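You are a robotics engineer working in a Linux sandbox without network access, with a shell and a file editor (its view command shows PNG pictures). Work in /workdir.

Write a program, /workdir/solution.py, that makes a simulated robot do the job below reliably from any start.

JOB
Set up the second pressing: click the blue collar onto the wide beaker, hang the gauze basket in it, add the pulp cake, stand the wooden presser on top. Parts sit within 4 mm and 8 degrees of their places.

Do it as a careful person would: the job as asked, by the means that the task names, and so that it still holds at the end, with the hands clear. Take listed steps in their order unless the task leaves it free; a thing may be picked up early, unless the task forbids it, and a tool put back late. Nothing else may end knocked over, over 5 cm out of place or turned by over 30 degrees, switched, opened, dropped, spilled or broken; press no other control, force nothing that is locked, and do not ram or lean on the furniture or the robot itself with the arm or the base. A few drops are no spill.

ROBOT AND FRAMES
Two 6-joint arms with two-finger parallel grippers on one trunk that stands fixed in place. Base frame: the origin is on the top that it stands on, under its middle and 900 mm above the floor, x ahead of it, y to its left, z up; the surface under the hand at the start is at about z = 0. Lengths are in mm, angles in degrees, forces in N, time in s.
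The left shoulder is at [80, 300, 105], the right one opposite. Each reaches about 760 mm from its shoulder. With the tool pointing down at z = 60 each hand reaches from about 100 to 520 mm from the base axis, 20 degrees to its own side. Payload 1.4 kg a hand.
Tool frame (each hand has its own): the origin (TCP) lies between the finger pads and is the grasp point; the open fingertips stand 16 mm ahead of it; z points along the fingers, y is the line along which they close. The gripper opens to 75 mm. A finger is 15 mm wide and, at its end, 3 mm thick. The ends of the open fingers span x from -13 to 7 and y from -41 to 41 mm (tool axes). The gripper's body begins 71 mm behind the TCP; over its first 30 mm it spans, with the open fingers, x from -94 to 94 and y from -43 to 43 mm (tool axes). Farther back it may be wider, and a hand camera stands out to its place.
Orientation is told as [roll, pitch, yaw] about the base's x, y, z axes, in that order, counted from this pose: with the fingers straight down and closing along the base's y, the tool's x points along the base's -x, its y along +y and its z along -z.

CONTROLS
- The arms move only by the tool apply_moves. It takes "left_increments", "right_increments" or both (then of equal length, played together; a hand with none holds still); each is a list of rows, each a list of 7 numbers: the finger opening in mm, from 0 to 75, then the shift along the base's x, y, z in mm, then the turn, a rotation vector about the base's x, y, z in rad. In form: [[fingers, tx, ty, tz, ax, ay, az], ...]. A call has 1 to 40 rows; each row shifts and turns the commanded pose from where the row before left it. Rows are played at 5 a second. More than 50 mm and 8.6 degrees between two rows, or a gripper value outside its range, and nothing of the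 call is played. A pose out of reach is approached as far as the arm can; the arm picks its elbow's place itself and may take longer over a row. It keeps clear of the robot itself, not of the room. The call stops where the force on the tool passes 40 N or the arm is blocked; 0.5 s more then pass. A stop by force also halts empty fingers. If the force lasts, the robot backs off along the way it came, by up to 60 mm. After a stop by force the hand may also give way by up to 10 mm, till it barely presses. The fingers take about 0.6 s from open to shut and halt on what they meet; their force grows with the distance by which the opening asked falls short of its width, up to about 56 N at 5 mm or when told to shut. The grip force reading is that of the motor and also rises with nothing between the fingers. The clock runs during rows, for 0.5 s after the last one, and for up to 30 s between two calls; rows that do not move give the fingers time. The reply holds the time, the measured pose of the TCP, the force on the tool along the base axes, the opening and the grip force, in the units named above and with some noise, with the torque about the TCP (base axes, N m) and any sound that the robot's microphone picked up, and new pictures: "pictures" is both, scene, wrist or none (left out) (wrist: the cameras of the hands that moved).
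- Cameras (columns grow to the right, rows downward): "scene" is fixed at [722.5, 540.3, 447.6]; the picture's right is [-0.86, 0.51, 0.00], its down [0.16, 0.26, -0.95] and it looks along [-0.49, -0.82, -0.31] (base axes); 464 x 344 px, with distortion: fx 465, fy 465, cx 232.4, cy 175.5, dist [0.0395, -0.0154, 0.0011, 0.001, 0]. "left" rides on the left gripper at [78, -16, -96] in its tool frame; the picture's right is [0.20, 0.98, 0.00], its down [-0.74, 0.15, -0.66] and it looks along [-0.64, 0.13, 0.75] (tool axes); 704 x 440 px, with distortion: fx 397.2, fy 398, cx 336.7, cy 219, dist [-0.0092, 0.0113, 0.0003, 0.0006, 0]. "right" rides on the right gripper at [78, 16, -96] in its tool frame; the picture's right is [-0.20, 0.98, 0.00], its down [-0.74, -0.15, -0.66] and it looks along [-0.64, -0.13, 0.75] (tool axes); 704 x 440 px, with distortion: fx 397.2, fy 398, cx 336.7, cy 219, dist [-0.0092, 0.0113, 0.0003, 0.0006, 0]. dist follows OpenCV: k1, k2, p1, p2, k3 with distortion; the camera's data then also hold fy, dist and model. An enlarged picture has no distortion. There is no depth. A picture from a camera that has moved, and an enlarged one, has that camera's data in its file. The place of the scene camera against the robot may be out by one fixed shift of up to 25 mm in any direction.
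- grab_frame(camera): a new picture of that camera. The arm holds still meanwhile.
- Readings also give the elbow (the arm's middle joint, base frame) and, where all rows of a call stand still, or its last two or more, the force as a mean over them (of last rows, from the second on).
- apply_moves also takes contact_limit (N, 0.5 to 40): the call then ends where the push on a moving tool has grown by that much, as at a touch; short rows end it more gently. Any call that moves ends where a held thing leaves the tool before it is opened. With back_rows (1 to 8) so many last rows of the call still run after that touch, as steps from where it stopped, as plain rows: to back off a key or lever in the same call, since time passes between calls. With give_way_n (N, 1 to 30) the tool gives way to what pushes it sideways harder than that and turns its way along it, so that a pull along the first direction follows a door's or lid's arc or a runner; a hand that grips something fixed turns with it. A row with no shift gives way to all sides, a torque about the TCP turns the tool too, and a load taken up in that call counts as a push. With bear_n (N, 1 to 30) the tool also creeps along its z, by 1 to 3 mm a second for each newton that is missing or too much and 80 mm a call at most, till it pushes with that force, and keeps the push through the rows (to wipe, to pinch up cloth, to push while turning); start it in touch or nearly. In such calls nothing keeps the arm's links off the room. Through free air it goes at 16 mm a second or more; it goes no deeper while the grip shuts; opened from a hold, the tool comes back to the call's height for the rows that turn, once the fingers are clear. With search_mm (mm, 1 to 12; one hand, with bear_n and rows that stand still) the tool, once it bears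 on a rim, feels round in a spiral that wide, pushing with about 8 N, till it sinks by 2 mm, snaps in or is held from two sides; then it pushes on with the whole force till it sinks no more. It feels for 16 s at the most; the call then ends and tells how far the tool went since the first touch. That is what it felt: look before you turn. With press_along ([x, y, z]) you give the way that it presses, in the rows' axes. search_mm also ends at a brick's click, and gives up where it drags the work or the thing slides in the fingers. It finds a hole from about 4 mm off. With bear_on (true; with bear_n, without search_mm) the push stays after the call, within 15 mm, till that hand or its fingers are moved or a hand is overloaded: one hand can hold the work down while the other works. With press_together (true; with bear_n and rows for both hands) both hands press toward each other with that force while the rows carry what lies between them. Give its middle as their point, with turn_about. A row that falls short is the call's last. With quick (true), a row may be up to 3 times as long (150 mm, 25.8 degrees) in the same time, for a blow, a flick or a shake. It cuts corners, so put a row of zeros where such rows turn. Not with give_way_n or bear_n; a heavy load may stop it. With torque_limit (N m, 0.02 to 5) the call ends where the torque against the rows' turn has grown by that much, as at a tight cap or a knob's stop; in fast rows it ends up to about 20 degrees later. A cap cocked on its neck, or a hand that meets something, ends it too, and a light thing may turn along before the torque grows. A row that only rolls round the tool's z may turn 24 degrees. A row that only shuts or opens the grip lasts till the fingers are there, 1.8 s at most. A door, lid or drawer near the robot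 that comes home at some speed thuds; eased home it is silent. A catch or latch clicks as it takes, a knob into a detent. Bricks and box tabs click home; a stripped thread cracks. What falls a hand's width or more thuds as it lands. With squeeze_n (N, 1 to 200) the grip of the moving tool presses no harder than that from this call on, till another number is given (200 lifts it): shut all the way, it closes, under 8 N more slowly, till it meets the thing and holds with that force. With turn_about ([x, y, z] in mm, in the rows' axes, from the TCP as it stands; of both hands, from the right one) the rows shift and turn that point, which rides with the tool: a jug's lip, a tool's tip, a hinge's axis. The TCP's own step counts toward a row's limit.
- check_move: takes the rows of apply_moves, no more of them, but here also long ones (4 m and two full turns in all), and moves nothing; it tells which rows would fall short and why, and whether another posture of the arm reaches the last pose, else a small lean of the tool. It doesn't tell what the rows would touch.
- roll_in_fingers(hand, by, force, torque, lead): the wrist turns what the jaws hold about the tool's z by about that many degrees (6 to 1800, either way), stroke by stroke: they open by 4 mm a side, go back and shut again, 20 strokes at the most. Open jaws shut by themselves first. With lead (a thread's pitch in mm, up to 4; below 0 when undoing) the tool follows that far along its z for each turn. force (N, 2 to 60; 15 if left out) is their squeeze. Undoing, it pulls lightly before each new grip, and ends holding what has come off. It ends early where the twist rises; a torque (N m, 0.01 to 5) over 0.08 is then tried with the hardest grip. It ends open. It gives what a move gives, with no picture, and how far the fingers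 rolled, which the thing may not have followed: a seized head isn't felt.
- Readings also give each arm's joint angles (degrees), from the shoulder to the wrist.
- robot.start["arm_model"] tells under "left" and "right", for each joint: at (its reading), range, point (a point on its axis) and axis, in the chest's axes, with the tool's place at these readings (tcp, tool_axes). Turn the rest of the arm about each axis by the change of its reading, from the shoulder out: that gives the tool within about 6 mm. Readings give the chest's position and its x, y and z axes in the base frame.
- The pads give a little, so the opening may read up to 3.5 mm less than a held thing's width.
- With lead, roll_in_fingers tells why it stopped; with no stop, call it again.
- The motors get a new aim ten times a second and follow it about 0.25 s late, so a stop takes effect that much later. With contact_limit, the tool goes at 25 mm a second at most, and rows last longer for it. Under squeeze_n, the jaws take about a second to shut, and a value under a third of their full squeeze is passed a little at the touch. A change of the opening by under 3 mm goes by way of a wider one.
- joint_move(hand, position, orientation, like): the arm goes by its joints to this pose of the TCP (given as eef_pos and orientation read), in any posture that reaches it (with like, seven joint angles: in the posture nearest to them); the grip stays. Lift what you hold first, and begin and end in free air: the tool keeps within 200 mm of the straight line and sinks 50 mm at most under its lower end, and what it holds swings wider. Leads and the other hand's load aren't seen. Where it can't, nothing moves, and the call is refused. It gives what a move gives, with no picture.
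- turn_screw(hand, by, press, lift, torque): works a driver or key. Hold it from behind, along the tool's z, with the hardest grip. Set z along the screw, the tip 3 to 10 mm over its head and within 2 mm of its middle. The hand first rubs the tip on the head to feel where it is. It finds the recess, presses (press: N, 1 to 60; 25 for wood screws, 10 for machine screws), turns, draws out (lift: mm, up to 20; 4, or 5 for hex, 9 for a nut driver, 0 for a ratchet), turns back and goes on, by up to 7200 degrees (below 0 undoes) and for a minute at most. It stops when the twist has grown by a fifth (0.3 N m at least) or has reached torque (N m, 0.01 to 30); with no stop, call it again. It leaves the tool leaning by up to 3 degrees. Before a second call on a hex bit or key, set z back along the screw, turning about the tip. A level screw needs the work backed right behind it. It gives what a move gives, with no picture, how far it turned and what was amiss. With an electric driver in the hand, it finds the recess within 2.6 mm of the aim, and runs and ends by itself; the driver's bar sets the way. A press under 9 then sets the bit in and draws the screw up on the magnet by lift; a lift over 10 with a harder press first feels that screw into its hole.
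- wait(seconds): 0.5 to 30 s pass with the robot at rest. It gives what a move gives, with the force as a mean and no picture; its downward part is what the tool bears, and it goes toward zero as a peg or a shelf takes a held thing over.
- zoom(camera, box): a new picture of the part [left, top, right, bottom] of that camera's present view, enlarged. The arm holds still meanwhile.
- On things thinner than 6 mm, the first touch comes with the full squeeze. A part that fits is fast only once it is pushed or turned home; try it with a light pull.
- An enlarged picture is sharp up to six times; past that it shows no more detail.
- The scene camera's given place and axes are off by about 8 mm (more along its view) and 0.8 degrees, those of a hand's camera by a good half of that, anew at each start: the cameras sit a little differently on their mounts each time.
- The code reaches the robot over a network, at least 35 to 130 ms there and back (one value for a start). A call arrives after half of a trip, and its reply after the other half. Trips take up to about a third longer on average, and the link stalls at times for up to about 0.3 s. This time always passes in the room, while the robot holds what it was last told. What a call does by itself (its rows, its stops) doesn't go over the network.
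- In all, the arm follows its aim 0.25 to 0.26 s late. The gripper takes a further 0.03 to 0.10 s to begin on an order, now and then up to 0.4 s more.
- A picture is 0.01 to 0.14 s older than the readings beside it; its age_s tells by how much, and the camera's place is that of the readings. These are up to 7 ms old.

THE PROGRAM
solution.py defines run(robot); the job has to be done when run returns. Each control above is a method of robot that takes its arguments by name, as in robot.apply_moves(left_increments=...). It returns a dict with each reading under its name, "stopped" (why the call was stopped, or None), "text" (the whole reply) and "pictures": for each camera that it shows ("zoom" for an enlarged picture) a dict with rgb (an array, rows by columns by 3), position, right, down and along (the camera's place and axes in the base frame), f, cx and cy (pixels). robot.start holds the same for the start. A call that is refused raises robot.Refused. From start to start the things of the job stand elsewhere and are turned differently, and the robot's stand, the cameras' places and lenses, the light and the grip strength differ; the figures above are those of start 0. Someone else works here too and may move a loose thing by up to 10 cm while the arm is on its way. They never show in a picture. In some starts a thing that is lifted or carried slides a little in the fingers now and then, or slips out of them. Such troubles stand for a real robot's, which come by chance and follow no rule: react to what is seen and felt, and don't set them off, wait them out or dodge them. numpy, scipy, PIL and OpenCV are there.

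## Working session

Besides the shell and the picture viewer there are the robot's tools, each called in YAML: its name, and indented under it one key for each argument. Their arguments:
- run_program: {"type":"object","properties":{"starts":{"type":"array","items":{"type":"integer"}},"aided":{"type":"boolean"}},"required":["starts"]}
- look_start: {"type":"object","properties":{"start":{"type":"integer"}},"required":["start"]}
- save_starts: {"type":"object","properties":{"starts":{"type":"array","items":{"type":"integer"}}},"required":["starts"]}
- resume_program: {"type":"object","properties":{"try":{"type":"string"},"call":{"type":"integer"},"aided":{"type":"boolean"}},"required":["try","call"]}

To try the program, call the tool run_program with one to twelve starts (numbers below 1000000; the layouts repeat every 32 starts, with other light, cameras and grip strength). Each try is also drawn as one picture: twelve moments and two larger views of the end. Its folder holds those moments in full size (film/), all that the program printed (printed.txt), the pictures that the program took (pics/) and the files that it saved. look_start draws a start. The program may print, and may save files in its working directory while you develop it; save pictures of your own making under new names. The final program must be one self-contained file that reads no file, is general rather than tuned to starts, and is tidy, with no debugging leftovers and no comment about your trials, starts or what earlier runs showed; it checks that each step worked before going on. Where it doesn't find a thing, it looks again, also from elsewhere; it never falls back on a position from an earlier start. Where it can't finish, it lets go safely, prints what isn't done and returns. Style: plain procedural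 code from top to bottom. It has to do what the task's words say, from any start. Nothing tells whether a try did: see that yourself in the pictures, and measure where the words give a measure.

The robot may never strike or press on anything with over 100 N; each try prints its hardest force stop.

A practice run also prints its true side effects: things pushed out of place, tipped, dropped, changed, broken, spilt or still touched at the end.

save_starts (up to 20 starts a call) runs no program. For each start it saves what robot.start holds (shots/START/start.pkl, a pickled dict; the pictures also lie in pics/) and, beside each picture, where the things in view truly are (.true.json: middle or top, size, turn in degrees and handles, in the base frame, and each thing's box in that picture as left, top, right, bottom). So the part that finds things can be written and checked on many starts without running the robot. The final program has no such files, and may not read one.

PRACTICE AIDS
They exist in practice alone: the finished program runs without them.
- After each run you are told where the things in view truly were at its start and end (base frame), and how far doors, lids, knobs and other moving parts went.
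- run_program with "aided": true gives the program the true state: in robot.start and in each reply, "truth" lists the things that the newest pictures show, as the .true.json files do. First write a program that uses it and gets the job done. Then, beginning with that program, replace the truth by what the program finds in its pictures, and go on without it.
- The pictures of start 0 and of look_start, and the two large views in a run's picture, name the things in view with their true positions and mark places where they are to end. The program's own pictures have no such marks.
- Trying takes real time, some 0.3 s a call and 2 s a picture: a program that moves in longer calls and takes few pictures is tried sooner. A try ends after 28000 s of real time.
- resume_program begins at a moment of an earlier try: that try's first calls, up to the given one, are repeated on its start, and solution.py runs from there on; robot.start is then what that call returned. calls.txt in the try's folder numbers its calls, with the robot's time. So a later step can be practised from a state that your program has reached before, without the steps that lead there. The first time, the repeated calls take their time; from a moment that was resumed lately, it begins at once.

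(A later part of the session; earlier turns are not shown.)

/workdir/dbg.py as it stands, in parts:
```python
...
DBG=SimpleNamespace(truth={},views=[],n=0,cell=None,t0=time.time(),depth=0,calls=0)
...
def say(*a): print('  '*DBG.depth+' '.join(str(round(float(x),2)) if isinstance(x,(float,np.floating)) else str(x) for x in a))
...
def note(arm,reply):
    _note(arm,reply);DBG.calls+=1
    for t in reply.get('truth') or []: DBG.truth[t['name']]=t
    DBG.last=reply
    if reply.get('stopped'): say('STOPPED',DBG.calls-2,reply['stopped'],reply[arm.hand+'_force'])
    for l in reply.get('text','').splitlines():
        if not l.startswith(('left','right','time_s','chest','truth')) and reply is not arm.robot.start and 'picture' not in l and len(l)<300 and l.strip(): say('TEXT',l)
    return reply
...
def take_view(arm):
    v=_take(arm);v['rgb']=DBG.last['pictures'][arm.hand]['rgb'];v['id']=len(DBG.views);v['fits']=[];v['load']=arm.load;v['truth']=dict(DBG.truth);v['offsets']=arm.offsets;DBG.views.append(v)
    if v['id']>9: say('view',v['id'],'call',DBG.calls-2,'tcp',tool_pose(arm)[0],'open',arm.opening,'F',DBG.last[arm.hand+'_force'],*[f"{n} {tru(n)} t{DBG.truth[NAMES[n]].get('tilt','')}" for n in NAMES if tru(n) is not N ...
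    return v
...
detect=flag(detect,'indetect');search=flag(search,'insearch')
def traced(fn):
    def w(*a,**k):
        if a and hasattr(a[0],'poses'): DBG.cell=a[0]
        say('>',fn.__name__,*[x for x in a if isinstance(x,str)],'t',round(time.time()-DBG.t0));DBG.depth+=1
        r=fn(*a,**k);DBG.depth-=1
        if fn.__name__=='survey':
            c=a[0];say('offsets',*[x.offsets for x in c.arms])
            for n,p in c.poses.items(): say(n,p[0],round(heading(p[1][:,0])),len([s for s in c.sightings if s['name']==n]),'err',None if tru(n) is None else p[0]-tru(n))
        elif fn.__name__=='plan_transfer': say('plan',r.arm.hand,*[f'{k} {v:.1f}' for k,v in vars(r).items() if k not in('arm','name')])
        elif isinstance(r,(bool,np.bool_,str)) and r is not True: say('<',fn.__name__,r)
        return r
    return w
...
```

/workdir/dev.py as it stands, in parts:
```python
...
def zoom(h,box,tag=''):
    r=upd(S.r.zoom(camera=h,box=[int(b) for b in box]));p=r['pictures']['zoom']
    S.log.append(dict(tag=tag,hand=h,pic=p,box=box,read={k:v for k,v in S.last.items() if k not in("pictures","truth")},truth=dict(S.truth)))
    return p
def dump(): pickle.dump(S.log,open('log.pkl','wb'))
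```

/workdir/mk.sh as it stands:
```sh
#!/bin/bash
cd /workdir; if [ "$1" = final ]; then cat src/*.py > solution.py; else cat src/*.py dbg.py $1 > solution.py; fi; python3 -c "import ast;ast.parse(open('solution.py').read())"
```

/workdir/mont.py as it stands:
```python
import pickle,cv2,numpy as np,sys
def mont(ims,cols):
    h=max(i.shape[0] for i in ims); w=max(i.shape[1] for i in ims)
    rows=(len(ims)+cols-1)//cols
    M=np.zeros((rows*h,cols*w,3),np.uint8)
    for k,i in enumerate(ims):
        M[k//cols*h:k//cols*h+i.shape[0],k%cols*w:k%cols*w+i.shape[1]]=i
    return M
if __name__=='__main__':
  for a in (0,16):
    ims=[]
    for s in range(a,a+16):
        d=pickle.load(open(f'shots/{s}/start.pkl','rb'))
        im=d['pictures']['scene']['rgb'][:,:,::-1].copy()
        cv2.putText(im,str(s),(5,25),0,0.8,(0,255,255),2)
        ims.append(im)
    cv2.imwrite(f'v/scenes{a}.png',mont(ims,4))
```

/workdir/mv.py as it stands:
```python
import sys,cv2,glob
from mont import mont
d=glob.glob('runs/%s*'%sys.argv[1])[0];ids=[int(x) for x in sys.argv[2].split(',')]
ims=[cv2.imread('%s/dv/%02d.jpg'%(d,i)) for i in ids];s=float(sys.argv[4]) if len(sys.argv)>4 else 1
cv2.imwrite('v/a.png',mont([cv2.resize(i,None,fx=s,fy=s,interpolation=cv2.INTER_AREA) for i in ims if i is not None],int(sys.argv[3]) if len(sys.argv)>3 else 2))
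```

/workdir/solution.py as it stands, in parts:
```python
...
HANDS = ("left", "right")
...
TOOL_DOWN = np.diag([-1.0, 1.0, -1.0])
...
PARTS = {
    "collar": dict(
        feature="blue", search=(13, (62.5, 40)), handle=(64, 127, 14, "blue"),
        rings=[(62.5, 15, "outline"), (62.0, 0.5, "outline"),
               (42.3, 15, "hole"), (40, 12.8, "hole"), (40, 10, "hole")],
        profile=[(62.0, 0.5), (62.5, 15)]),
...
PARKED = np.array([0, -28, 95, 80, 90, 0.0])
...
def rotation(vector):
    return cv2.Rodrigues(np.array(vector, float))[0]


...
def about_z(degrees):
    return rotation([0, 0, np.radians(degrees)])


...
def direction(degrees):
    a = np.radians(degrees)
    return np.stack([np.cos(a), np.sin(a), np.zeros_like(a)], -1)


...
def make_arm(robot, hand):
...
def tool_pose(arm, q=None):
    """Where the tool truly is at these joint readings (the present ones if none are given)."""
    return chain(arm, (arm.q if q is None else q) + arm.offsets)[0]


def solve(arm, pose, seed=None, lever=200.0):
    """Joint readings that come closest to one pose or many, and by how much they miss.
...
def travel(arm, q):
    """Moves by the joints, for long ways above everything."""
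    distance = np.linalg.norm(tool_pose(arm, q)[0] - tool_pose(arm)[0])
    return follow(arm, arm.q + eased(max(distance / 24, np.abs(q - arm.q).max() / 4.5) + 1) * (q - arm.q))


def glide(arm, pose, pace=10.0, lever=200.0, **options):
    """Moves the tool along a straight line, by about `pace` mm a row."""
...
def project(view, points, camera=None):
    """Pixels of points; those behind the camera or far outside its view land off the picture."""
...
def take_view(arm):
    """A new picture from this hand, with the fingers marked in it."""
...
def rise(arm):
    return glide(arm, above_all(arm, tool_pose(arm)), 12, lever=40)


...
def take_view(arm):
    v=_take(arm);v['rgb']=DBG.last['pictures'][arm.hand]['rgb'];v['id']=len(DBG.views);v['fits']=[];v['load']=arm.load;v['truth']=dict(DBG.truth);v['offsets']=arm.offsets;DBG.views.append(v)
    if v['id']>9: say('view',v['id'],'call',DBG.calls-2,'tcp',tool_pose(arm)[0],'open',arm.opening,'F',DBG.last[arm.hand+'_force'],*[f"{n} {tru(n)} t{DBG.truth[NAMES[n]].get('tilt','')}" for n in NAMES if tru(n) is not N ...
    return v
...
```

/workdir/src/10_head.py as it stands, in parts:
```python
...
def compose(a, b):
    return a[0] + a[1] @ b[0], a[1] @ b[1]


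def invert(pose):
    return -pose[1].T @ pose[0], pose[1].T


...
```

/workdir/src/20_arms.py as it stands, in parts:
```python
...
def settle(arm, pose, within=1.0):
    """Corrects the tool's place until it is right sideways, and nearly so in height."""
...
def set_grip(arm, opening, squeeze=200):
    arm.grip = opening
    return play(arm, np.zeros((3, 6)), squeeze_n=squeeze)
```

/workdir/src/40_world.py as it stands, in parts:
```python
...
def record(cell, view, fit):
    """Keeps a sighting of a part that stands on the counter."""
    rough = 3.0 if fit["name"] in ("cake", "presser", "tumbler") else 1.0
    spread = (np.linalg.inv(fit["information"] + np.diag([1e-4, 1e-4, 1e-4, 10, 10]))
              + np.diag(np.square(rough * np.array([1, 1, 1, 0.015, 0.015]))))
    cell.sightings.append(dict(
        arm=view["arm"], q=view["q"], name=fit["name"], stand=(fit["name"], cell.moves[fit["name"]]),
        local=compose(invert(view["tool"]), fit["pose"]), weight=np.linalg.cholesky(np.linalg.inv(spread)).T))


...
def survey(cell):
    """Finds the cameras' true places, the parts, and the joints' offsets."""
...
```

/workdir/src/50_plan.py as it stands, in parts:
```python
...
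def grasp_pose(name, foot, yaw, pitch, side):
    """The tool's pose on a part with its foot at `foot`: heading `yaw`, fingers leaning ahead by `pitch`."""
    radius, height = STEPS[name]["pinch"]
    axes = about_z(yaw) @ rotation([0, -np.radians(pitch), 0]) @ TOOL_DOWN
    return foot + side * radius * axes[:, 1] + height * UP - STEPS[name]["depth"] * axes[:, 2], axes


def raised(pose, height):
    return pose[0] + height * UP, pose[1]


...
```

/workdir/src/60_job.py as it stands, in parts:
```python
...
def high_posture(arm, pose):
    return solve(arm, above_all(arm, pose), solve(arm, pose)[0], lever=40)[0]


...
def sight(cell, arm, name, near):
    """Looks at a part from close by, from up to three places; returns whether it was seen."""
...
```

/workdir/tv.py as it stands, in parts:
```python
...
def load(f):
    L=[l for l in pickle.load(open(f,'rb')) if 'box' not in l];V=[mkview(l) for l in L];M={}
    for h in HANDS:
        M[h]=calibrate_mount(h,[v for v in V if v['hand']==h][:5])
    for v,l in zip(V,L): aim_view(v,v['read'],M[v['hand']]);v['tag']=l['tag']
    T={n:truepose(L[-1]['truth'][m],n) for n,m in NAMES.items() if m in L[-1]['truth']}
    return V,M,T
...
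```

run_program:
  starts: [41]
  aided: true

```text
start 41: the program crashed; ended at 6 s after 3 calls; force stops 0; side effects: none; picture: runs/013_start41/film.png
truly, at the start (base frame, mm): wide steel beaker middle [228.0, -185.0, 40.0], turned -90.0 degrees; gauze basket middle [211.0, -354.0, 30.0], turned -94.0 degrees; pulp cake middle [383.0, -283.0, 15.0], turned -88.0 degrees; wooden presser middle [345.0, -155.0, 39.0], turned -90.0 degrees; blue collar middle [135.0, -9.0, 8.0], turned 93.0 degrees; steel saucer middle [383.0, -283.0, 4.0], turned -88.0 degrees; square bowl middle [341.0, 217.0, 32.0], turned -78.0 degrees; steel tumbler middle [344.0, -387.0, 53.0], turned -90.0 degrees; mixer speed dial middle [524.0, -256.0, 89.0], turned to -0.0 degrees (shut 0.0, open 105.0); square plate middle [296.0, 256.0, 8.0], turned -85.0 degrees; teaspoon middle [500.0, 365.0, 7.0], turned -6.0 degrees; mixer cord middle [497.0, -423.0, 18.0]; chilli paste bowl middle [235.0, 197.0, 18.0], turned -90.0 degrees; mixer grinder middle [628.0, -302.0, 100.0], turned -132.0 degrees; mixer coupler middle [628.0, -302.0, 184.0], turned to -0.0 degrees (shut 0.0, open 360.0); coconut pulp middle [511.0, 60.0, 67.0]
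truly, at the end (base frame, mm): wide steel beaker middle [228.0, -185.0, 40.0], turned -90.0 degrees; gauze basket middle [211.0, -354.0, 30.0], turned -94.0 degrees; pulp cake middle [383.0, -283.0, 15.0], turned -88.0 degrees; wooden presser middle [345.0, -155.0, 39.0], turned -90.0 degrees; blue collar middle [135.0, -9.0, 8.0], turned 93.0 degrees; steel saucer middle [383.0, -283.0, 4.0], turned -88.0 degrees; steel tumbler middle [344.0, -387.0, 53.0], turned -90.0 degrees; mixer speed dial middle [524.0, -256.0, 89.0], turned to -0.0 degrees (shut 0.0, open 105.0); mixer cord middle [497.0, -423.0, 18.0]; mixer grinder middle [628.0, -302.0, 100.0], turned -132.0 degrees; mixer coupler middle [628.0, -302.0, 184.0], turned to -0.0 degrees (shut 0.0, open 360.0); chilli paste bowl middle [235.0, 197.0, 18.0], turned -90.0 degrees; square bowl middle [341.0, 217.0, 32.0], turned -78.0 degrees; square plate middle [296.0, 256.0, 8.0], turned -85.0 degrees; peeled garlic clove middle [230.0, -531.0, 8.0]; garlic bowl middle [220.0, -530.0, 12.0], turned -90.0 degrees
truly, parts that move: mixer speed dial turns from 0 (shut) to 105 (open) degrees: -0 at the start, -0 to -0 on the way, -0 at the end; mixer coupler turns from 0 (shut) to 360 (open) degrees: -0 at the start, -0 to -0 on the way, -0 at the end
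> survey t 0
  done 7
Traceback (most recent call last):
  File "solution.py", line 996, in run
    try: _run(robot)
         ~~~~^^^^^^^
  File "solution.py", line 926, in run
    survey(cell)
    ~~~~~~^^^^^^
  File "solution.py", line 978, in w
    r=fn(*a,**k);DBG.depth-=1
  File "solution.py", line 661, in survey
    own = [take_view(arm)] + views_from(arm, SURVEY)
           ~~~~~~~~~^^^^^
  File "solution.py", line 955, in take_view
    v=_take(arm);v['rgb']=DBG.last['pictures'][arm.hand]['rgb'];v['id']=len(DBG.views);v['fits']=[];v['load']=arm.load;v['truth']=dict(DBG.truth);v['offsets']=arm.offsets;DBG.views.append(v)
  File "solution.py", line 554, in take_view
    picture = note(arm, arm.robot.grab_frame(camera=arm.hand))["pictures"][arm.hand]
              ~~~~^^^^^^^^^^^^^^^^^^^^^^^^^^^^^^^^^^^^^^^^^^^^
  File "solution.py", line 946, in note
    _note(arm,reply);DBG.calls+=1
    ~~~~~^^^^^^^^^^^
  File "solution.py", line 161, in note
    arm.q = np.array(reply[arm.hand + "_joint angles"], float)[JOINTS]
                     ~~~~~^^^^^^^^^^^^^^^^^^^^^^^^^^^^
KeyError: 'left_joint angles'
```

```bash
cd /workdir && sed -i 's|picture = note(arm, arm.robot.grab_frame(camera=arm.hand))\["pictures"\]\[arm.hand\]|picture = play(arm, [np.zeros(6)], pictures="wrist")["pictures"][arm.hand]|' src/40_world.py && ./mk.sh
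```

```text
(no output)
```

run_program:
  starts: [41]
  aided: true

```text
start 41: the program crashed; ended at 104 s after 40 calls; force stops 0; side effects: press collar is still touched; picture: runs/014_start41/film.png
truly, at the start (base frame, mm): wide steel beaker middle [228.0, -185.0, 40.0], turned -90.0 degrees; gauze basket middle [211.0, -354.0, 30.0], turned -94.0 degrees; pulp cake middle [383.0, -283.0, 15.0], turned -88.0 degrees; wooden presser middle [345.0, -155.0, 39.0], turned -90.0 degrees; blue collar middle [135.0, -9.0, 8.0], turned 93.0 degrees; steel saucer middle [383.0, -283.0, 4.0], turned -88.0 degrees; square bowl middle [341.0, 217.0, 32.0], turned -78.0 degrees; steel tumbler middle [344.0, -387.0, 53.0], turned -90.0 degrees; mixer speed dial middle [524.0, -256.0, 89.0], turned to -0.0 degrees (shut 0.0, open 105.0); square plate middle [296.0, 256.0, 8.0], turned -85.0 degrees; teaspoon middle [500.0, 365.0, 7.0], turned -6.0 degrees; mixer cord middle [497.0, -423.0, 18.0]; chilli paste bowl middle [235.0, 197.0, 18.0], turned -90.0 degrees; mixer grinder middle [628.0, -302.0, 100.0], turned -132.0 degrees; mixer coupler middle [628.0, -302.0, 184.0], turned to -0.0 degrees (shut 0.0, open 360.0); coconut pulp middle [511.0, 60.0, 67.0]
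truly, at the end (base frame, mm): wide steel beaker middle [228.0, -185.0, 40.0], turned -90.0 degrees; gauze basket middle [211.0, -354.0, 30.0], turned -94.0 degrees; pulp cake middle [383.0, -283.0, 15.0], turned -88.0 degrees; wooden presser middle [345.0, -155.0, 39.0], turned -90.0 degrees; blue collar middle [113.0, -68.0, 234.0], turned 82.0 degrees; square bowl middle [341.0, 217.0, 32.0], turned -78.0 degrees; square plate middle [296.0, 256.0, 8.0], turned -85.0 degrees; chilli paste bowl middle [235.0, 197.0, 18.0], turned -90.0 degrees; steel saucer middle [383.0, -283.0, 4.0], turned -88.0 degrees; steel tumbler middle [344.0, -387.0, 53.0], turned -90.0 degrees; teaspoon middle [500.0, 365.0, 7.0], turned -6.0 degrees; strainer middle [447.0, 6.0, 76.0], turned -139.0 degrees; coconut pulp middle [511.0, 60.0, 67.0]; steel pot middle [513.0, 61.0, 50.0], turned -90.0 degrees; mixer speed dial middle [524.0, -256.0, 89.0], turned to -0.0 degrees (shut 0.0, open 105.0); peeled garlic clove middle [210.0, -528.0, 8.0]
truly, parts that move: mixer speed dial turns from 0 (shut) to 105 (open) degrees: -0 at the start, -0 to -0 on the way, -0 at the end; mixer coupler turns from 0 (shut) to 360 (open) degrees: -0 at the start, -0 to -0 on the way, -0 at the end; kitchen scale tare button slides from 0 (shut) to 2 (open) mm: -0 at the start, -0 to -0 on the way, -0 at the end; mixer reset button slides from 0 (shut) to 3 (open) mm: -0 at the start, -0 to -0 on the way, -0 at the end
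  > sight collar t 93
    view 10 call 26 tcp [ 93.2 -88.2 166.5] open 45.7 F [2.0, 0.2, 0.7] beaker [ 228. -185.    0.] t0
      fit collar seen 0.91 sup 0.91 [121.1 -44.2   6.3] tilt [0.7 0.1] moved [ 0.9  1.2 -3.4] err [-15.6  -2.7   6.3]
  view 11 call 29 tcp [147.6 -88.1  49.2] open 45.7 F [-2.2, -0.7, 1.4] beaker [ 228. -185.    0.] t0
    fit collar seen 0.63 sup 0.85 [123.3 -40.2   2.4] tilt [ 0.5 -0.1] moved [ 0.9  2.6 -2. ] err [-13.4   1.2   2.4]
  view 12 call 35 tcp [147.5 -83.9  23.6] open 21.5 F [2.1, 2.3, 1.2] collar [137.1 -41.5   0. ] t0 beaker [ 228. -185.    0.] t0
  view 13 call 38 tcp [148.1 -86.6 148.3] open 21.5 F [0.1, -2.8, -3.3] collar [136.1 -42.5 123. ] t1 beaker [ 228. -185.    0.] t0
    fit collar seen 0.55 sup 0.74 [123.9 -42.5 126.7] tilt [0.9 0.9] moved [-0.4  0.8  0.9] err [-12.2   0.    3.7]
> put t 157
  > sight beaker t 157
    view 14 call 40 tcp [ 114.9 -145.2  207.7] open 21.5 F [0.5, 1.0, 1.7] collar [ 108.5 -100.2  176. ] t29 beaker [ 228. -185.    0.] t0
      fit collar seen 0.56 sup 0.67 [ 98.5 -92.8 212.6] tilt [  2.3 -27.7] moved [ 0.1  0.4 -0.1] err [-9.9  7.4 36.6]
      fit beaker seen 1.0 sup 1.0 [ 216.6 -185.7   -0.1] tilt [0.6 0.3] moved [-0.7  0.3 -0.1] err [-11.4  -0.7  -0.1]
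    done 163
Traceback (most recent call last):
  File "solution.py", line 996, in run
    try: _run(robot)
         ~~~~^^^^^^^
  File "solution.py", line 929, in run
    if not (pick(cell, plan) and put(cell, plan)):
                                 ~~~^^^^^^^^^^^^
  File "solution.py", line 978, in w
    r=fn(*a,**k);DBG.depth-=1
  File "solution.py", line 899, in put
    if not sight(cell, arm, onto, high_posture(arm, holding(step["entry"]))):
           ~~~~~^^^^^^^^^^^^^^^^^^^^^^^^^^^^^^^^^^^^^^^^^^^^^^^^^^^^^^^^^^^^
  File "solution.py", line 978, in w
    r=fn(*a,**k);DBG.depth-=1
  File "solution.py", line 845, in sight
    adopt(cell, view, fits[0])
    ~~~~~^^^^^^^^^^^^^^^^^^^^^
  File "solution.py", line 856, in adopt
    calibrate(cell)
    ~~~~~~~~~^^^^^^
  File "solution.py", line 599, in calibrate
    x = np.concatenate([arm.offsets for arm in cell.arms] + [cell.poses[name][0][:2] for name, _ in stands])
                                                             ~~~~~~~~~~^^^^^^
KeyError: 'collar'
```

```bash
cd /workdir && python3 - <<'E'
s=open('src/40_world.py').read()
s=s.replace('''        local=compose(invert(view["tool"]), fit["pose"]), weight=''','''        foot=fit["pose"][0], local=compose(invert(view["tool"]), fit["pose"]),
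        weight=''')
s=s.replace('''    x = np.concatenate([arm.offsets for arm in cell.arms] + [cell.poses[name][0][:2] for name, _ in stands])''','''    feet = {sighting["stand"]: sighting["foot"] for sighting in cell.sightings}
    x = np.concatenate([arm.offsets for arm in cell.arms] + [feet[stand][:2] for stand in stands])''')
open('src/40_world.py','w').write(s)
E
./mk.sh
```

```text
(no output)
```

run_program:
  starts: [41]
  aided: true

```text
start 41: the program ran to its end; ended at 148 s after 69 calls; force stops 0; side effects: none; picture: runs/015_start41/film.png
truly, at the start (base frame, mm): wide steel beaker middle [228.0, -185.0, 40.0], turned -90.0 degrees; gauze basket middle [211.0, -354.0, 30.0], turned -94.0 degrees; pulp cake middle [383.0, -283.0, 15.0], turned -88.0 degrees; wooden presser middle [345.0, -155.0, 39.0], turned -90.0 degrees; blue collar middle [135.0, -9.0, 8.0], turned 93.0 degrees; steel saucer middle [383.0, -283.0, 4.0], turned -88.0 degrees; square bowl middle [341.0, 217.0, 32.0], turned -78.0 degrees; steel tumbler middle [344.0, -387.0, 53.0], turned -90.0 degrees; mixer speed dial middle [524.0, -256.0, 89.0], turned to -0.0 degrees (shut 0.0, open 105.0); square plate middle [296.0, 256.0, 8.0], turned -85.0 degrees; teaspoon middle [500.0, 365.0, 7.0], turned -6.0 degrees; mixer cord middle [497.0, -423.0, 18.0]; chilli paste bowl middle [235.0, 197.0, 18.0], turned -90.0 degrees; mixer grinder middle [628.0, -302.0, 100.0], turned -132.0 degrees; mixer coupler middle [628.0, -302.0, 184.0], turned to -0.0 degrees (shut 0.0, open 360.0); coconut pulp middle [511.0, 60.0, 67.0]
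truly, at the end (base frame, mm): wide steel beaker middle [228.0, -185.0, 40.0], turned -90.0 degrees; gauze basket middle [217.0, -355.0, 30.0], turned -93.0 degrees; pulp cake middle [383.0, -283.0, 15.0], turned -88.0 degrees; wooden presser middle [345.0, -155.0, 39.0], turned -90.0 degrees; blue collar middle [227.0, -152.0, 78.0], turned 92.0 degrees; steel tumbler middle [344.0, -387.0, 53.0], turned -90.0 degrees; steel saucer middle [383.0, -283.0, 4.0], turned -88.0 degrees; peeled garlic clove middle [210.0, -528.0, 8.0]; garlic bowl middle [220.0, -530.0, 12.0], turned -90.0 degrees; peeled garlic clove middle [230.0, -531.0, 8.0]; square bowl middle [341.0, 217.0, 32.0], turned -78.0 degrees; square plate middle [296.0, 256.0, 8.0], turned -85.0 degrees; chilli paste bowl middle [235.0, 197.0, 18.0], turned -90.0 degrees; mixer cord middle [497.0, -423.0, 18.0]; teaspoon middle [500.0, 365.0, 7.0], turned -6.0 degrees; mixer reset button middle [590.0, -196.0, 86.0], slid to -0.0 (shut 0.0, open 3.0)
truly, parts that move: mixer speed dial turns from 0 (shut) to 105 (open) degrees: -0 at the start, -0 to -0 on the way, -0 at the end; mixer coupler turns from 0 (shut) to 360 (open) degrees: -0 at the start, -0 to -0 on the way, -0 at the end; kitchen scale tare button slides from 0 (shut) to 2 (open) mm: -0 at the start, -0 to -0 on the way, -0 at the end; mixer reset button slides from 0 (shut) to 3 (open) mm: -0 at the start, -0 to -0 on the way, -0 at the end
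  88. ] t1 beaker [ 228. -185.    0.] t0
    fit collar seen 0.55 sup 0.79 [ 217.1 -184.5   88.3] tilt [0.3 0.5] moved [ 0.1 -0.2  0.2] err [-12.1  -0.1   0.3]
    fit beaker seen 0.26 sup 0.85 [ 215.  -185.6   -0.1] tilt [ 0. -0.] moved [-2.  -0.8 -0. ] err [-13.   -0.6  -0.1]
  view 16 call 46 tcp [ 241.6 -228.8  107.4] open 21.1 F [2.7, 1.7, 1.8] collar [ 230.1 -184.5   84. ] t2 beaker [ 228. -185.    0.] t0
  TEXT heard: snap
  view 17 call 48 tcp [ 240.3 -229.3   91. ] open 21.1 F [-1.4, 1.4, 6.8] collar [ 228.1 -184.5   70. ] t0 beaker [ 228. -185.    0.] t0
  view 18 call 50 tcp [ 239.8 -229.4   90.5] open 21.1 F [-0.7, 1.1, 15.1] collar [ 228.1 -184.5   70. ] t0 beaker [ 228. -185.    0.] t0
  view 19 call 52 tcp [ 239.7 -229.1   91.4] open 36.3 F [0.5, 0.7, -0.9] collar [ 228.1 -184.5   70. ] t0 beaker [ 228. -185.    0.] t0
  > sight collar t 165
    view 20 call 56 tcp [ 181.7 -247.1  154.4] open 36.3 F [1.8, 1.2, 1.8] collar [ 228.1 -184.5   70. ] t0 beaker [ 228. -185.    0.] t0
      fit collar seen 0.85 sup 0.8 [ 213.3 -186.8   68.8] tilt [1.  0.7] moved [ 1.   0.5 -1.1] err [-14.8  -2.3  -1.2]
> plan_transfer basket t 173
plan right cost 2.6 side -1.0 pitch 8.0 pick_yaw 45.0 put_yaw 30.0
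> pick t 175
  > sight basket t 175
    view 21 call 59 tcp [ 225.  -381.6  142.6] open 26.2 F [0.3, 0.7, 1.9] collar [ 228.1 -184.5   70. ] t0 beaker [ 228. -185.    0.] t0
      fit basket seen 0.95 sup 0.86 [ 199.4 -322.5   -2. ] tilt [1.4 1. ] moved [-0.9  0.9 -2. ] err [-14.1  -3.9  -2. ]
  view 22 call 62 tcp [ 225.3 -349.5   87.1] open 26.2 F [-0.4, -0.8, 2.9] collar [ 228.1 -184.5   70. ] t0 beaker [ 228. -185.    0.] t0
    fit basket seen 0.79 sup 0.51 [ 199.5 -318.7   -1.3] tilt [-0.4 -0.7] moved [0.5 3.5 0.2] err [-14.   -0.1  -1.3]
  view 23 call 66 tcp [ 224.7 -350.    60.3] open 4.2 F [-0.6, 0.4, 4.9] collar [ 228.1 -184.5   70. ] t0 beaker [ 228. -185.    0.] t0 basket [ 214.2 -320.5   -4. ] t3
  STOPPED 68 stopped in row 1 (right hand): the held thing left the tool; the commanded pose is now the measured one [1.2, 1.1, 0.2]
  TEXT stopped in row 1 (right hand): the held thing left the tool; the commanded pose is now the measured one
  view 24 call 69 tcp [ 225.6 -350.2   78.2] open 0.1 F [0.8, -0.9, -0.5] collar [ 228.1 -184.5   70. ] t0 beaker [ 228. -185.    0.] t0 basket [ 218.9 -319.5    0. ] t0
    fit basket seen 0.72 sup 0.21 [ 199.3 -323.    16.4] tilt [ 0.3 -0.3] moved [-0.8 -0.6  0.2] err [-19.6  -3.4  16.4]
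< pick False
done 203
```

```bash
cd /workdir && cat runs/015_start41/printed.txt | cut -c1-230 | head -90
```

```text
> survey t 0
offsets [ 1.2 -1.6  1.6  0.3 -0.8  0.5] [ 0.2 -0.4  0.4  3.2 -0.7  1.5]
collar [121.5 -41.3   0. ] 92 4 err [-15.2   0.1   0. ]
basket [ 200.4 -318.6    0. ] -94 2 err [-13.1  -0.    0. ]
presser [ 327.8 -155.5    0. ] 0 2 err [-17.2  -0.5   0. ]
beaker [ 213.4 -185.4    0. ] 0 3 err [-14.6  -0.4   0. ]
cake [ 369.5 -283.8    0. ] 0 1 err [-13.5  -0.8  -2. ]
tumbler [ 331.5 -386.2    0. ] 0 3 err [-12.5   0.8   0. ]
> plan_transfer collar t 76
plan right cost 2.7 side -1.0 pitch 8.0 pick_yaw 30.0 put_yaw 30.0
> pick t 77
  > sight collar t 77
    view 10 call 26 tcp [ 91.1 -89.  165.6] open 45.2 F [0.3, -0.7, 0.8] beaker [ 228. -185.    0.] t0
      fit collar seen 0.91 sup 0.9 [120.6 -44.8   5.6] tilt [0.6 0.4] moved [ 1.8  1.4 -4.1] err [-16.1  -3.3   5.6]
  view 11 call 29 tcp [146.6 -89.1  48.5] open 45.2 F [-0.2, -0.3, 1.5] beaker [ 228. -185.    0.] t0
    fit collar seen 0.64 sup 0.81 [122.7 -39.6   1.7] tilt [0.4 0.1] moved [ 0.9  3.6 -2. ] err [-14.    1.8   1.7]
  view 12 call 35 tcp [146.7 -84.4  23.1] open 21.6 F [-0.9, -2.7, -0.5] collar [137.7 -41.5   0. ] t0 beaker [ 228. -185.    0.] t0
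  view 13 call 38 tcp [147.4 -86.4 147.2] open 21.2 F [-1.2, -3.9, -3.1] collar [135.7 -43.5 122. ] t1 beaker [ 228. -185.    0.] t0
    fit collar seen 0.55 sup 0.75 [123.  -42.5 125.6] tilt [0.6 0.8] moved [-0.6  0.1  0.8] err [-12.7   0.9   3.6]
> put t 122
  > sight beaker t 122
    view 14 call 40 tcp [ 113.2 -146.   207. ] open 21.2 F [-0.1, 3.3, 1.2] collar [ 107.9 -101.1  176. ] t29 beaker [ 228. -185.    0.] t0
      fit collar seen 0.55 sup 0.68 [ 97.5 -93.5 212. ] tilt [  2.3 -27.8] moved [ 0.1  0.4 -0.1] err [-10.4   7.6  36. ]
      fit beaker seen 1.0 sup 1.0 [ 216.6 -185.1   -0.1] tilt [0.6 0.4] moved [-0.7  0.  -0.1] err [-11.4  -0.1  -0.1]
  view 15 call 44 tcp [ 240.9 -228.9  109.9] open 21.1 F [0.9, -1.4, 1.0] collar [ 229.1 -184.5   88. ] t1 beaker [ 228. -185.    0.] t0
    fit collar seen 0.55 sup 0.79 [ 217.1 -184.5   88.3] tilt [0.3 0.5] moved [ 0.1 -0.2  0.2] err [-12.1  -0.1   0.3]
    fit beaker seen 0.26 sup 0.85 [ 215.  -185.6   -0.1] tilt [ 0. -0.] moved [-2.  -0.8 -0. ] err [-13.   -0.6  -0.1]
  view 16 call 46 tcp [ 241.6 -228.8  107.4] open 21.1 F [2.7, 1.7, 1.8] collar [ 230.1 -184.5   84. ] t2 beaker [ 228. -185.    0.] t0
  TEXT heard: snap
  view 17 call 48 tcp [ 240.3 -229.3   91. ] open 21.1 F [-1.4, 1.4, 6.8] collar [ 228.1 -184.5   70. ] t0 beaker [ 228. -185.    0.] t0
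  view 18 call 50 tcp [ 239.8 -229.4   90.5] open 21.1 F [-0.7, 1.1, 15.1] collar [ 228.1 -184.5   70. ] t0 beaker [ 228. -185.    0.] t0
  view 19 call 52 tcp [ 239.7 -229.1   91.4] open 36.3 F [0.5, 0.7, -0.9] collar [ 228.1 -184.5   70. ] t0 beaker [ 228. -185.    0.] t0
  > sight collar t 165
    view 20 call 56 tcp [ 181.7 -247.1  154.4] open 36.3 F [1.8, 1.2, 1.8] collar [ 228.1 -184.5   70. ] t0 beaker [ 228. -185.    0.] t0
      fit collar seen 0.85 sup 0.8 [ 213.3 -186.8   68.8] tilt [1.  0.7] moved [ 1.   0.5 -1.1] err [-14.8  -2.3  -1.2]
> plan_transfer basket t 173
plan right cost 2.6 side -1.0 pitch 8.0 pick_yaw 45.0 put_yaw 30.0
> pick t 175
  > sight basket t 175
    view 21 call 59 tcp [ 225.  -381.6  142.6] open 26.2 F [0.3, 0.7, 1.9] collar [ 228.1 -184.5   70. ] t0 beaker [ 228. -185.    0.] t0
      fit basket seen 0.95 sup 0.86 [ 199.4 -322.5   -2. ] tilt [1.4 1. ] moved [-0.9  0.9 -2. ] err [-14.1  -3.9  -2. ]
  view 22 call 62 tcp [ 225.3 -349.5   87.1] open 26.2 F [-0.4, -0.8, 2.9] collar [ 228.1 -184.5   70. ] t0 beaker [ 228. -185.    0.] t0
    fit basket seen 0.79 sup 0.51 [ 199.5 -318.7   -1.3] tilt [-0.4 -0.7] moved [0.5 3.5 0.2] err [-14.   -0.1  -1.3]
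  view 23 call 66 tcp [ 224.7 -350.    60.3] open 4.2 F [-0.6, 0.4, 4.9] collar [ 228.1 -184.5   70. ] t0 beaker [ 228. -185.    0.] t0 basket [ 214.2 -320.5   -4. ] t3
  STOPPED 68 stopped in row 1 (right hand): the held thing left the tool; the commanded pose is now the measured one [1.2, 1.1, 0.2]
  TEXT stopped in row 1 (right hand): the held thing left the tool; the commanded pose is now the measured one
  view 24 call 69 tcp [ 225.6 -350.2   78.2] open 0.1 F [0.8, -0.9, -0.5] collar [ 228.1 -184.5   70. ] t0 beaker [ 228. -185.    0.] t0 basket [ 218.9 -319.5    0. ] t0
    fit basket seen 0.72 sup 0.21 [ 199.3 -323.    16.4] tilt [ 0.3 -0.3] moved [-0.8 -0.6  0.2] err [-19.6  -3.4  16.4]
< pick False
done 203
```

```bash
cd /workdir && python3 mv.py 015 15,20,21,22,23,24 2
```

```text
(no output)
```

View /workdir/v/a.png

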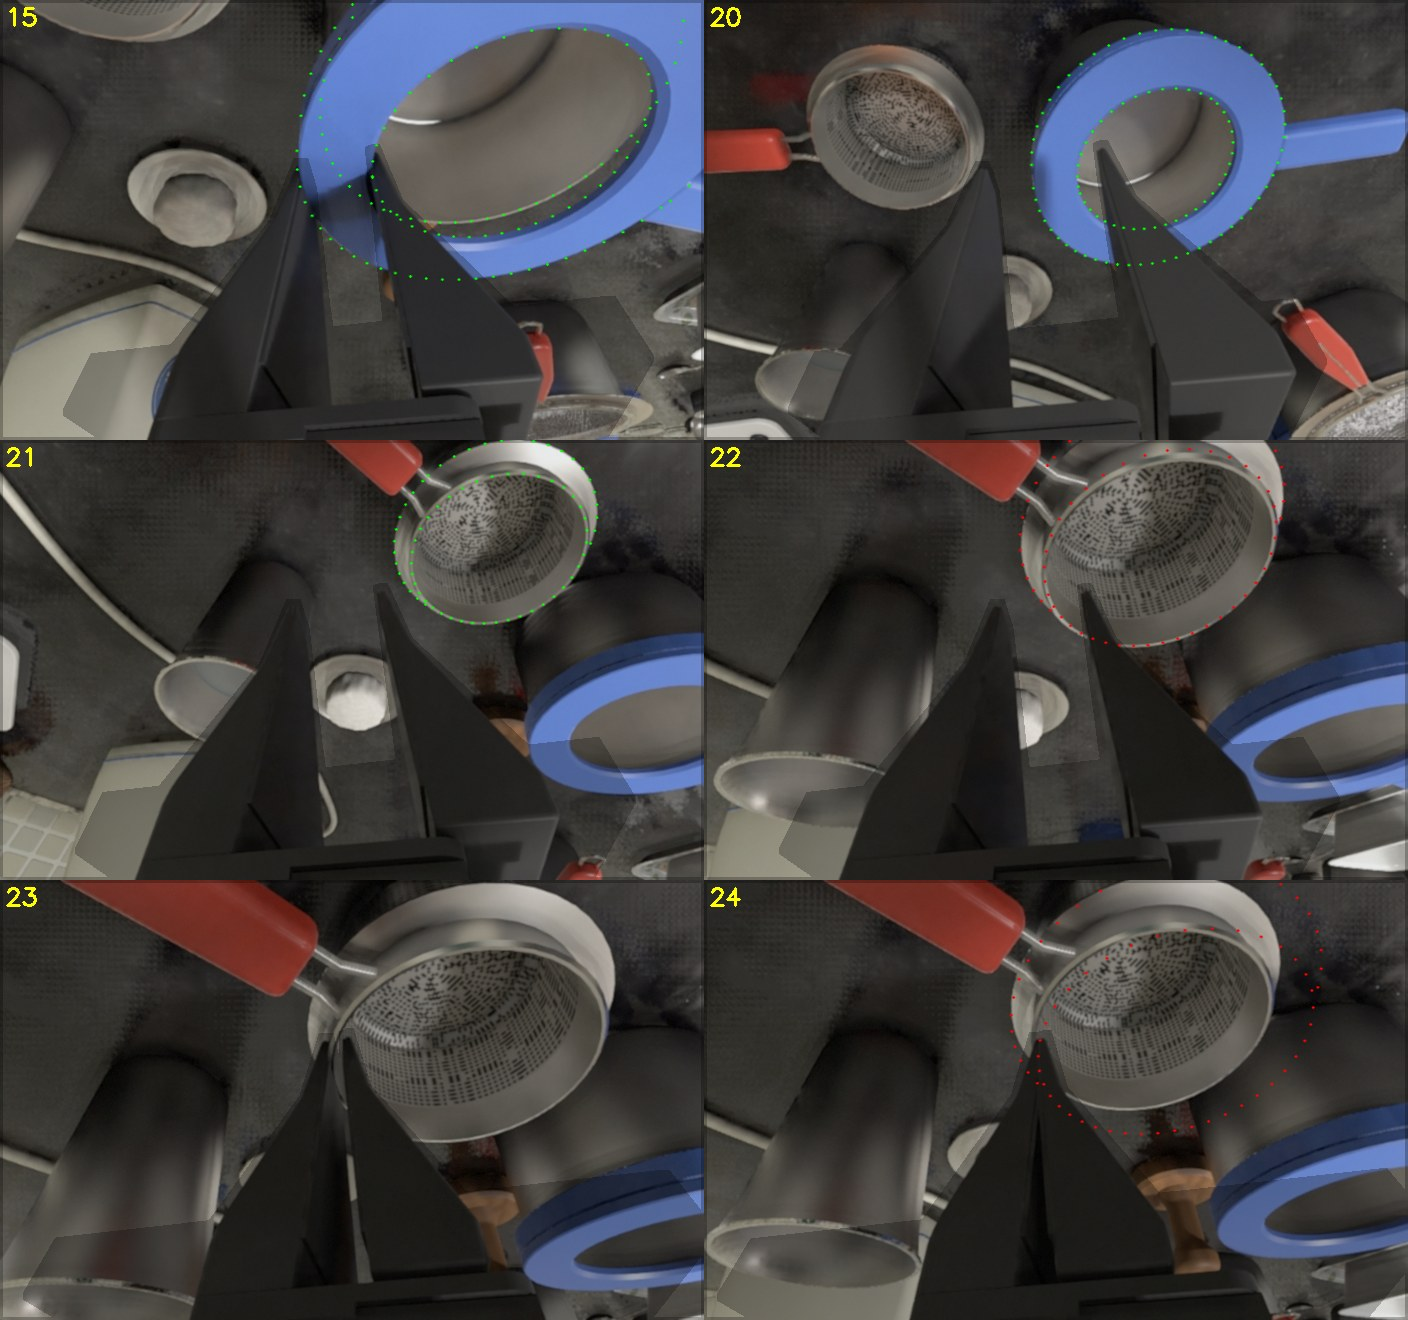

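```bash
cd /workdir && cat > ex8.py <<'E'
def run(robot):
    cell=SimpleNamespace(arms=[make_arm(robot,h) for h in HANDS],poses={},sightings=[],moves=dict.fromkeys(PARTS,0))
    arm=cell.arms[1]
    glide(arm,(tool_pose(arm)[0]+[-30,0,90],rotation([0,-0.26,0])@TOOL_DOWN),20)
    # a low, nearly level look at the basket, the cake and the presser
    for k,(T,yaw,pitch,d,z) in enumerate([([213,-318,40],0,30,130,75),([383,-283,15],0,20,70,75)]):
        R=about_z(yaw)@rotation([0,-np.radians(pitch),0])@TOOL_DOWN
        p=np.array([T[0],T[1],z])-d*direction(np.array(yaw*1.))*0+[0 if k==0 else -30,0,15]
        q,m=solve(arm,(p+[0,0,70],R),lever=40);travel(arm,q);glide(arm,(p,R));v=take_view(arm)
        u=project(v,np.array(T,float));w=150 if k==0 else 90
        box=[int(max(0,u[0]-w)),int(max(0,u[1]-w*.7)),int(min(703,u[0]+w)),int(min(439,u[1]+w*.7))]
        cv2.imwrite('z%d.png'%k,robot.zoom(camera='right',box=box)['pictures']['zoom']['rgb'][:,:,::-1]);rise(arm)
    travel(arm,PARKED)
    p=robot.start['pictures']['scene'];x=np.array([213,-330,35])-p['position'];u=np.array([p['cx']+p['f']*(x@p['right'])/(x@p['along']),p['cy']+p['f']*(x@p['down'])/(x@p['along'])])
    cv2.imwrite('z2.png',robot.zoom(camera='scene',box=[int(u[0]-45),int(u[1]-35),int(u[0]+45),int(u[1]+35)])['pictures']['zoom']['rgb'][:,:,::-1])
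E
cat src/*.py ex8.py > solution.py
```

```text
(no output)
```

run_program:
  starts: [41]

```text
start 41: the program ran to its end; ended at 19 s after 13 calls; force stops 0; side effects: none; picture: runs/016_start41/film.png
truly, at the start (base frame, mm): wide steel beaker middle [228.0, -185.0, 40.0], turned -90.0 degrees; gauze basket middle [211.0, -354.0, 30.0], turned -94.0 degrees; pulp cake middle [383.0, -283.0, 15.0], turned -88.0 degrees; wooden presser middle [345.0, -155.0, 39.0], turned -90.0 degrees; blue collar middle [135.0, -9.0, 8.0], turned 93.0 degrees; steel saucer middle [383.0, -283.0, 4.0], turned -88.0 degrees; square bowl middle [341.0, 217.0, 32.0], turned -78.0 degrees; steel tumbler middle [344.0, -387.0, 53.0], turned -90.0 degrees; mixer speed dial middle [524.0, -256.0, 89.0], turned to -0.0 degrees (shut 0.0, open 105.0); square plate middle [296.0, 256.0, 8.0], turned -85.0 degrees; teaspoon middle [500.0, 365.0, 7.0], turned -6.0 degrees; mixer cord middle [497.0, -423.0, 18.0]; chilli paste bowl middle [235.0, 197.0, 18.0], turned -90.0 degrees; mixer grinder middle [628.0, -302.0, 100.0], turned -132.0 degrees; mixer coupler middle [628.0, -302.0, 184.0], turned to -0.0 degrees (shut 0.0, open 360.0); coconut pulp middle [511.0, 60.0, 67.0]
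truly, at the end (base frame, mm): wide steel beaker middle [228.0, -185.0, 40.0], turned -90.0 degrees; gauze basket middle [211.0, -354.0, 30.0], turned -94.0 degrees; pulp cake middle [383.0, -283.0, 15.0], turned -88.0 degrees; blue collar middle [135.0, -9.0, 8.0], turned 93.0 degrees; square bowl middle [341.0, 217.0, 32.0], turned -78.0 degrees; square plate middle [296.0, 256.0, 8.0], turned -85.0 degrees; teaspoon middle [500.0, 365.0, 7.0], turned -6.0 degrees; chilli paste bowl middle [235.0, 197.0, 18.0], turned -90.0 degrees; steel tumbler middle [344.0, -387.0, 53.0], turned -90.0 degrees; coconut pulp middle [511.0, 60.0, 67.0]; steel pot middle [513.0, 61.0, 50.0], turned -90.0 degrees; strainer middle [447.0, 6.0, 76.0], turned -139.0 degrees; steel saucer middle [383.0, -283.0, 4.0], turned -88.0 degrees; mixer speed dial middle [524.0, -256.0, 89.0], turned to -0.0 degrees (shut 0.0, open 105.0); peeled garlic clove middle [210.0, -528.0, 8.0]; garlic bowl middle [220.0, -530.0, 12.0], turned -90.0 degrees
truly, parts that move: mixer speed dial turns from 0 (shut) to 105 (open) degrees: -0 at the start, -0 to -0 on the way, -0 at the end; mixer coupler turns from 0 (shut) to 360 (open) degrees: -0 at the start, -0 to -0 on the way, -0 at the end
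```

```bash
cd /workdir && python3 -c "
import cv2,numpy as np
from mont import mont
ims=[cv2.imread('runs/016_start41/z%d.png'%k) for k in range(3)]
ims=[cv2.resize((255*(i/255)**.7).astype(np.uint8),(700,490)) for i in ims]
ims[0]=ims[0][::-1,::-1].copy();ims[1]=ims[1][::-1,::-1].copy()
cv2.imwrite('v/a.png',mont(ims,2))"
```

```text
(no output)
```

View /workdir/v/a.png

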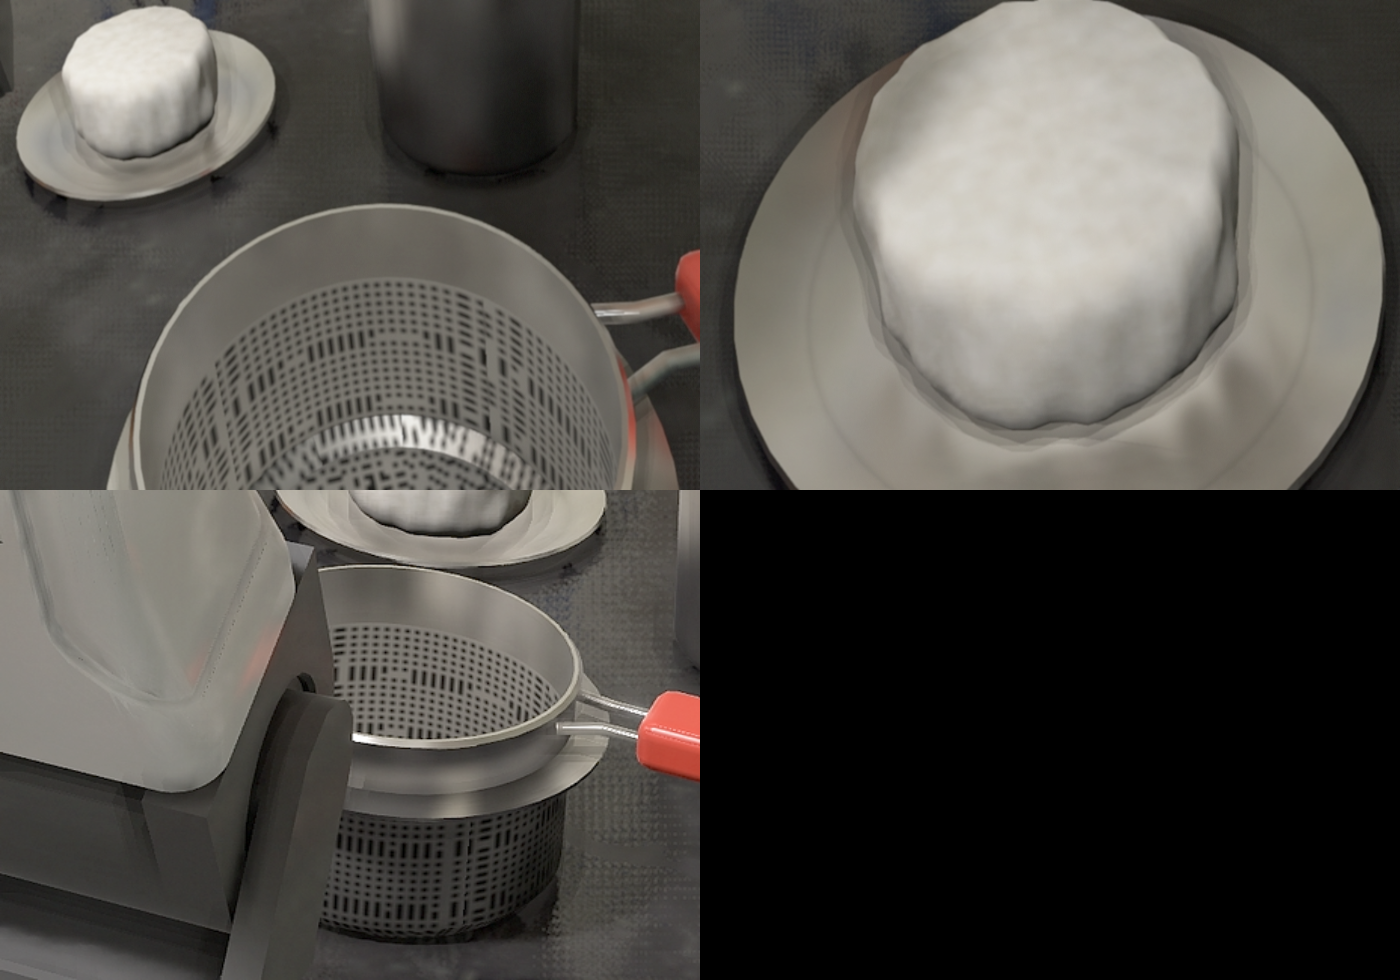

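```bash
cd /workdir && python3 - <<'E'
s=open('dbg.py').read()
s=s.replace('''        if a and hasattr(a[0],'poses'): DBG.cell=a[0]
''','''        if a and hasattr(a[0],'poses'): DBG.cell=a[0]
        if fn.__name__=='plan_transfer': checkpoint(a[0],a[1])
''')
s=s.replace('''def traced(fn):''','''def checkpoint(cell,tag):
    r=cell.arms[0].robot
    for x in cell.arms: x.robot=None
    pickle.dump((cell,DBG.truth),open('cp_%s_%d.pkl'%(tag,DBG.calls-2),'wb'))
    for x in cell.arms: x.robot=r
def restore(robot,f):
    cell,DBG.truth=pickle.load(open(f,'rb'));DBG.calls=int(f[:-4].split('_')[-1])+2
    for x in cell.arms: x.robot=robot
    DBG.first=10;return cell
DBG.first=0
def traced(fn):''')
s=s.replace("v['id']=len(DBG.views)","v['id']=len(DBG.views)+DBG.first").replace("not l.startswith(('left','right','time_s','chest','truth'))","not l.startswith(('left','right','time_s','chest','truth','stopped'))")
s=s.replace("'F',DBG.last[arm.hand+'_force'],","'F',DBG.last[arm.hand+'_force'],DBG.last[arm.hand+'_gripper_force'],")
open('dbg.py','w').write(s)
E
cat > ex9.py <<'E'
def _run(robot):
    cell=SimpleNamespace(arms=[make_arm(robot,h) for h in HANDS],poses={},sightings=[],moves=dict.fromkeys(PARTS,0))
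    survey(cell);checkpoint(cell,'s');arm=cell.arms[1];name='basket'
    for dz,sq,yaw,side in[(0,200,0,-1),(3,200,0,-1),(3,25,0,-1),(0,25,0,-1),(-3,200,0,-1),(1,200,45,-1),(1,200,20,1)]:
        say('=====',dz,sq,yaw,side)
        g=lambda:raised(grasp_pose(name,cell.poses[name][0]*[1,1,0],yaw,8,side),dz)
        arm.grip=26;sight(cell,arm,name,high_posture(arm,g()));travel(arm,high_posture(arm,g()));glide(arm,raised(g(),25));settle(arm,raised(g(),25));glide(arm,g(),5);settle(arm,g(),.8)
        take_view(arm);set_grip(arm,0,sq);arm.load=name,compose(invert(tool_pose(arm)),cell.poses[name]);take_view(arm)
        glide(arm,raised(g(),25),5);take_view(arm);glide(arm,g(),5);set_grip(arm,20);arm.load=None;rise(arm)
E
./mk.sh ex9.py
```

```text
(no output)
```

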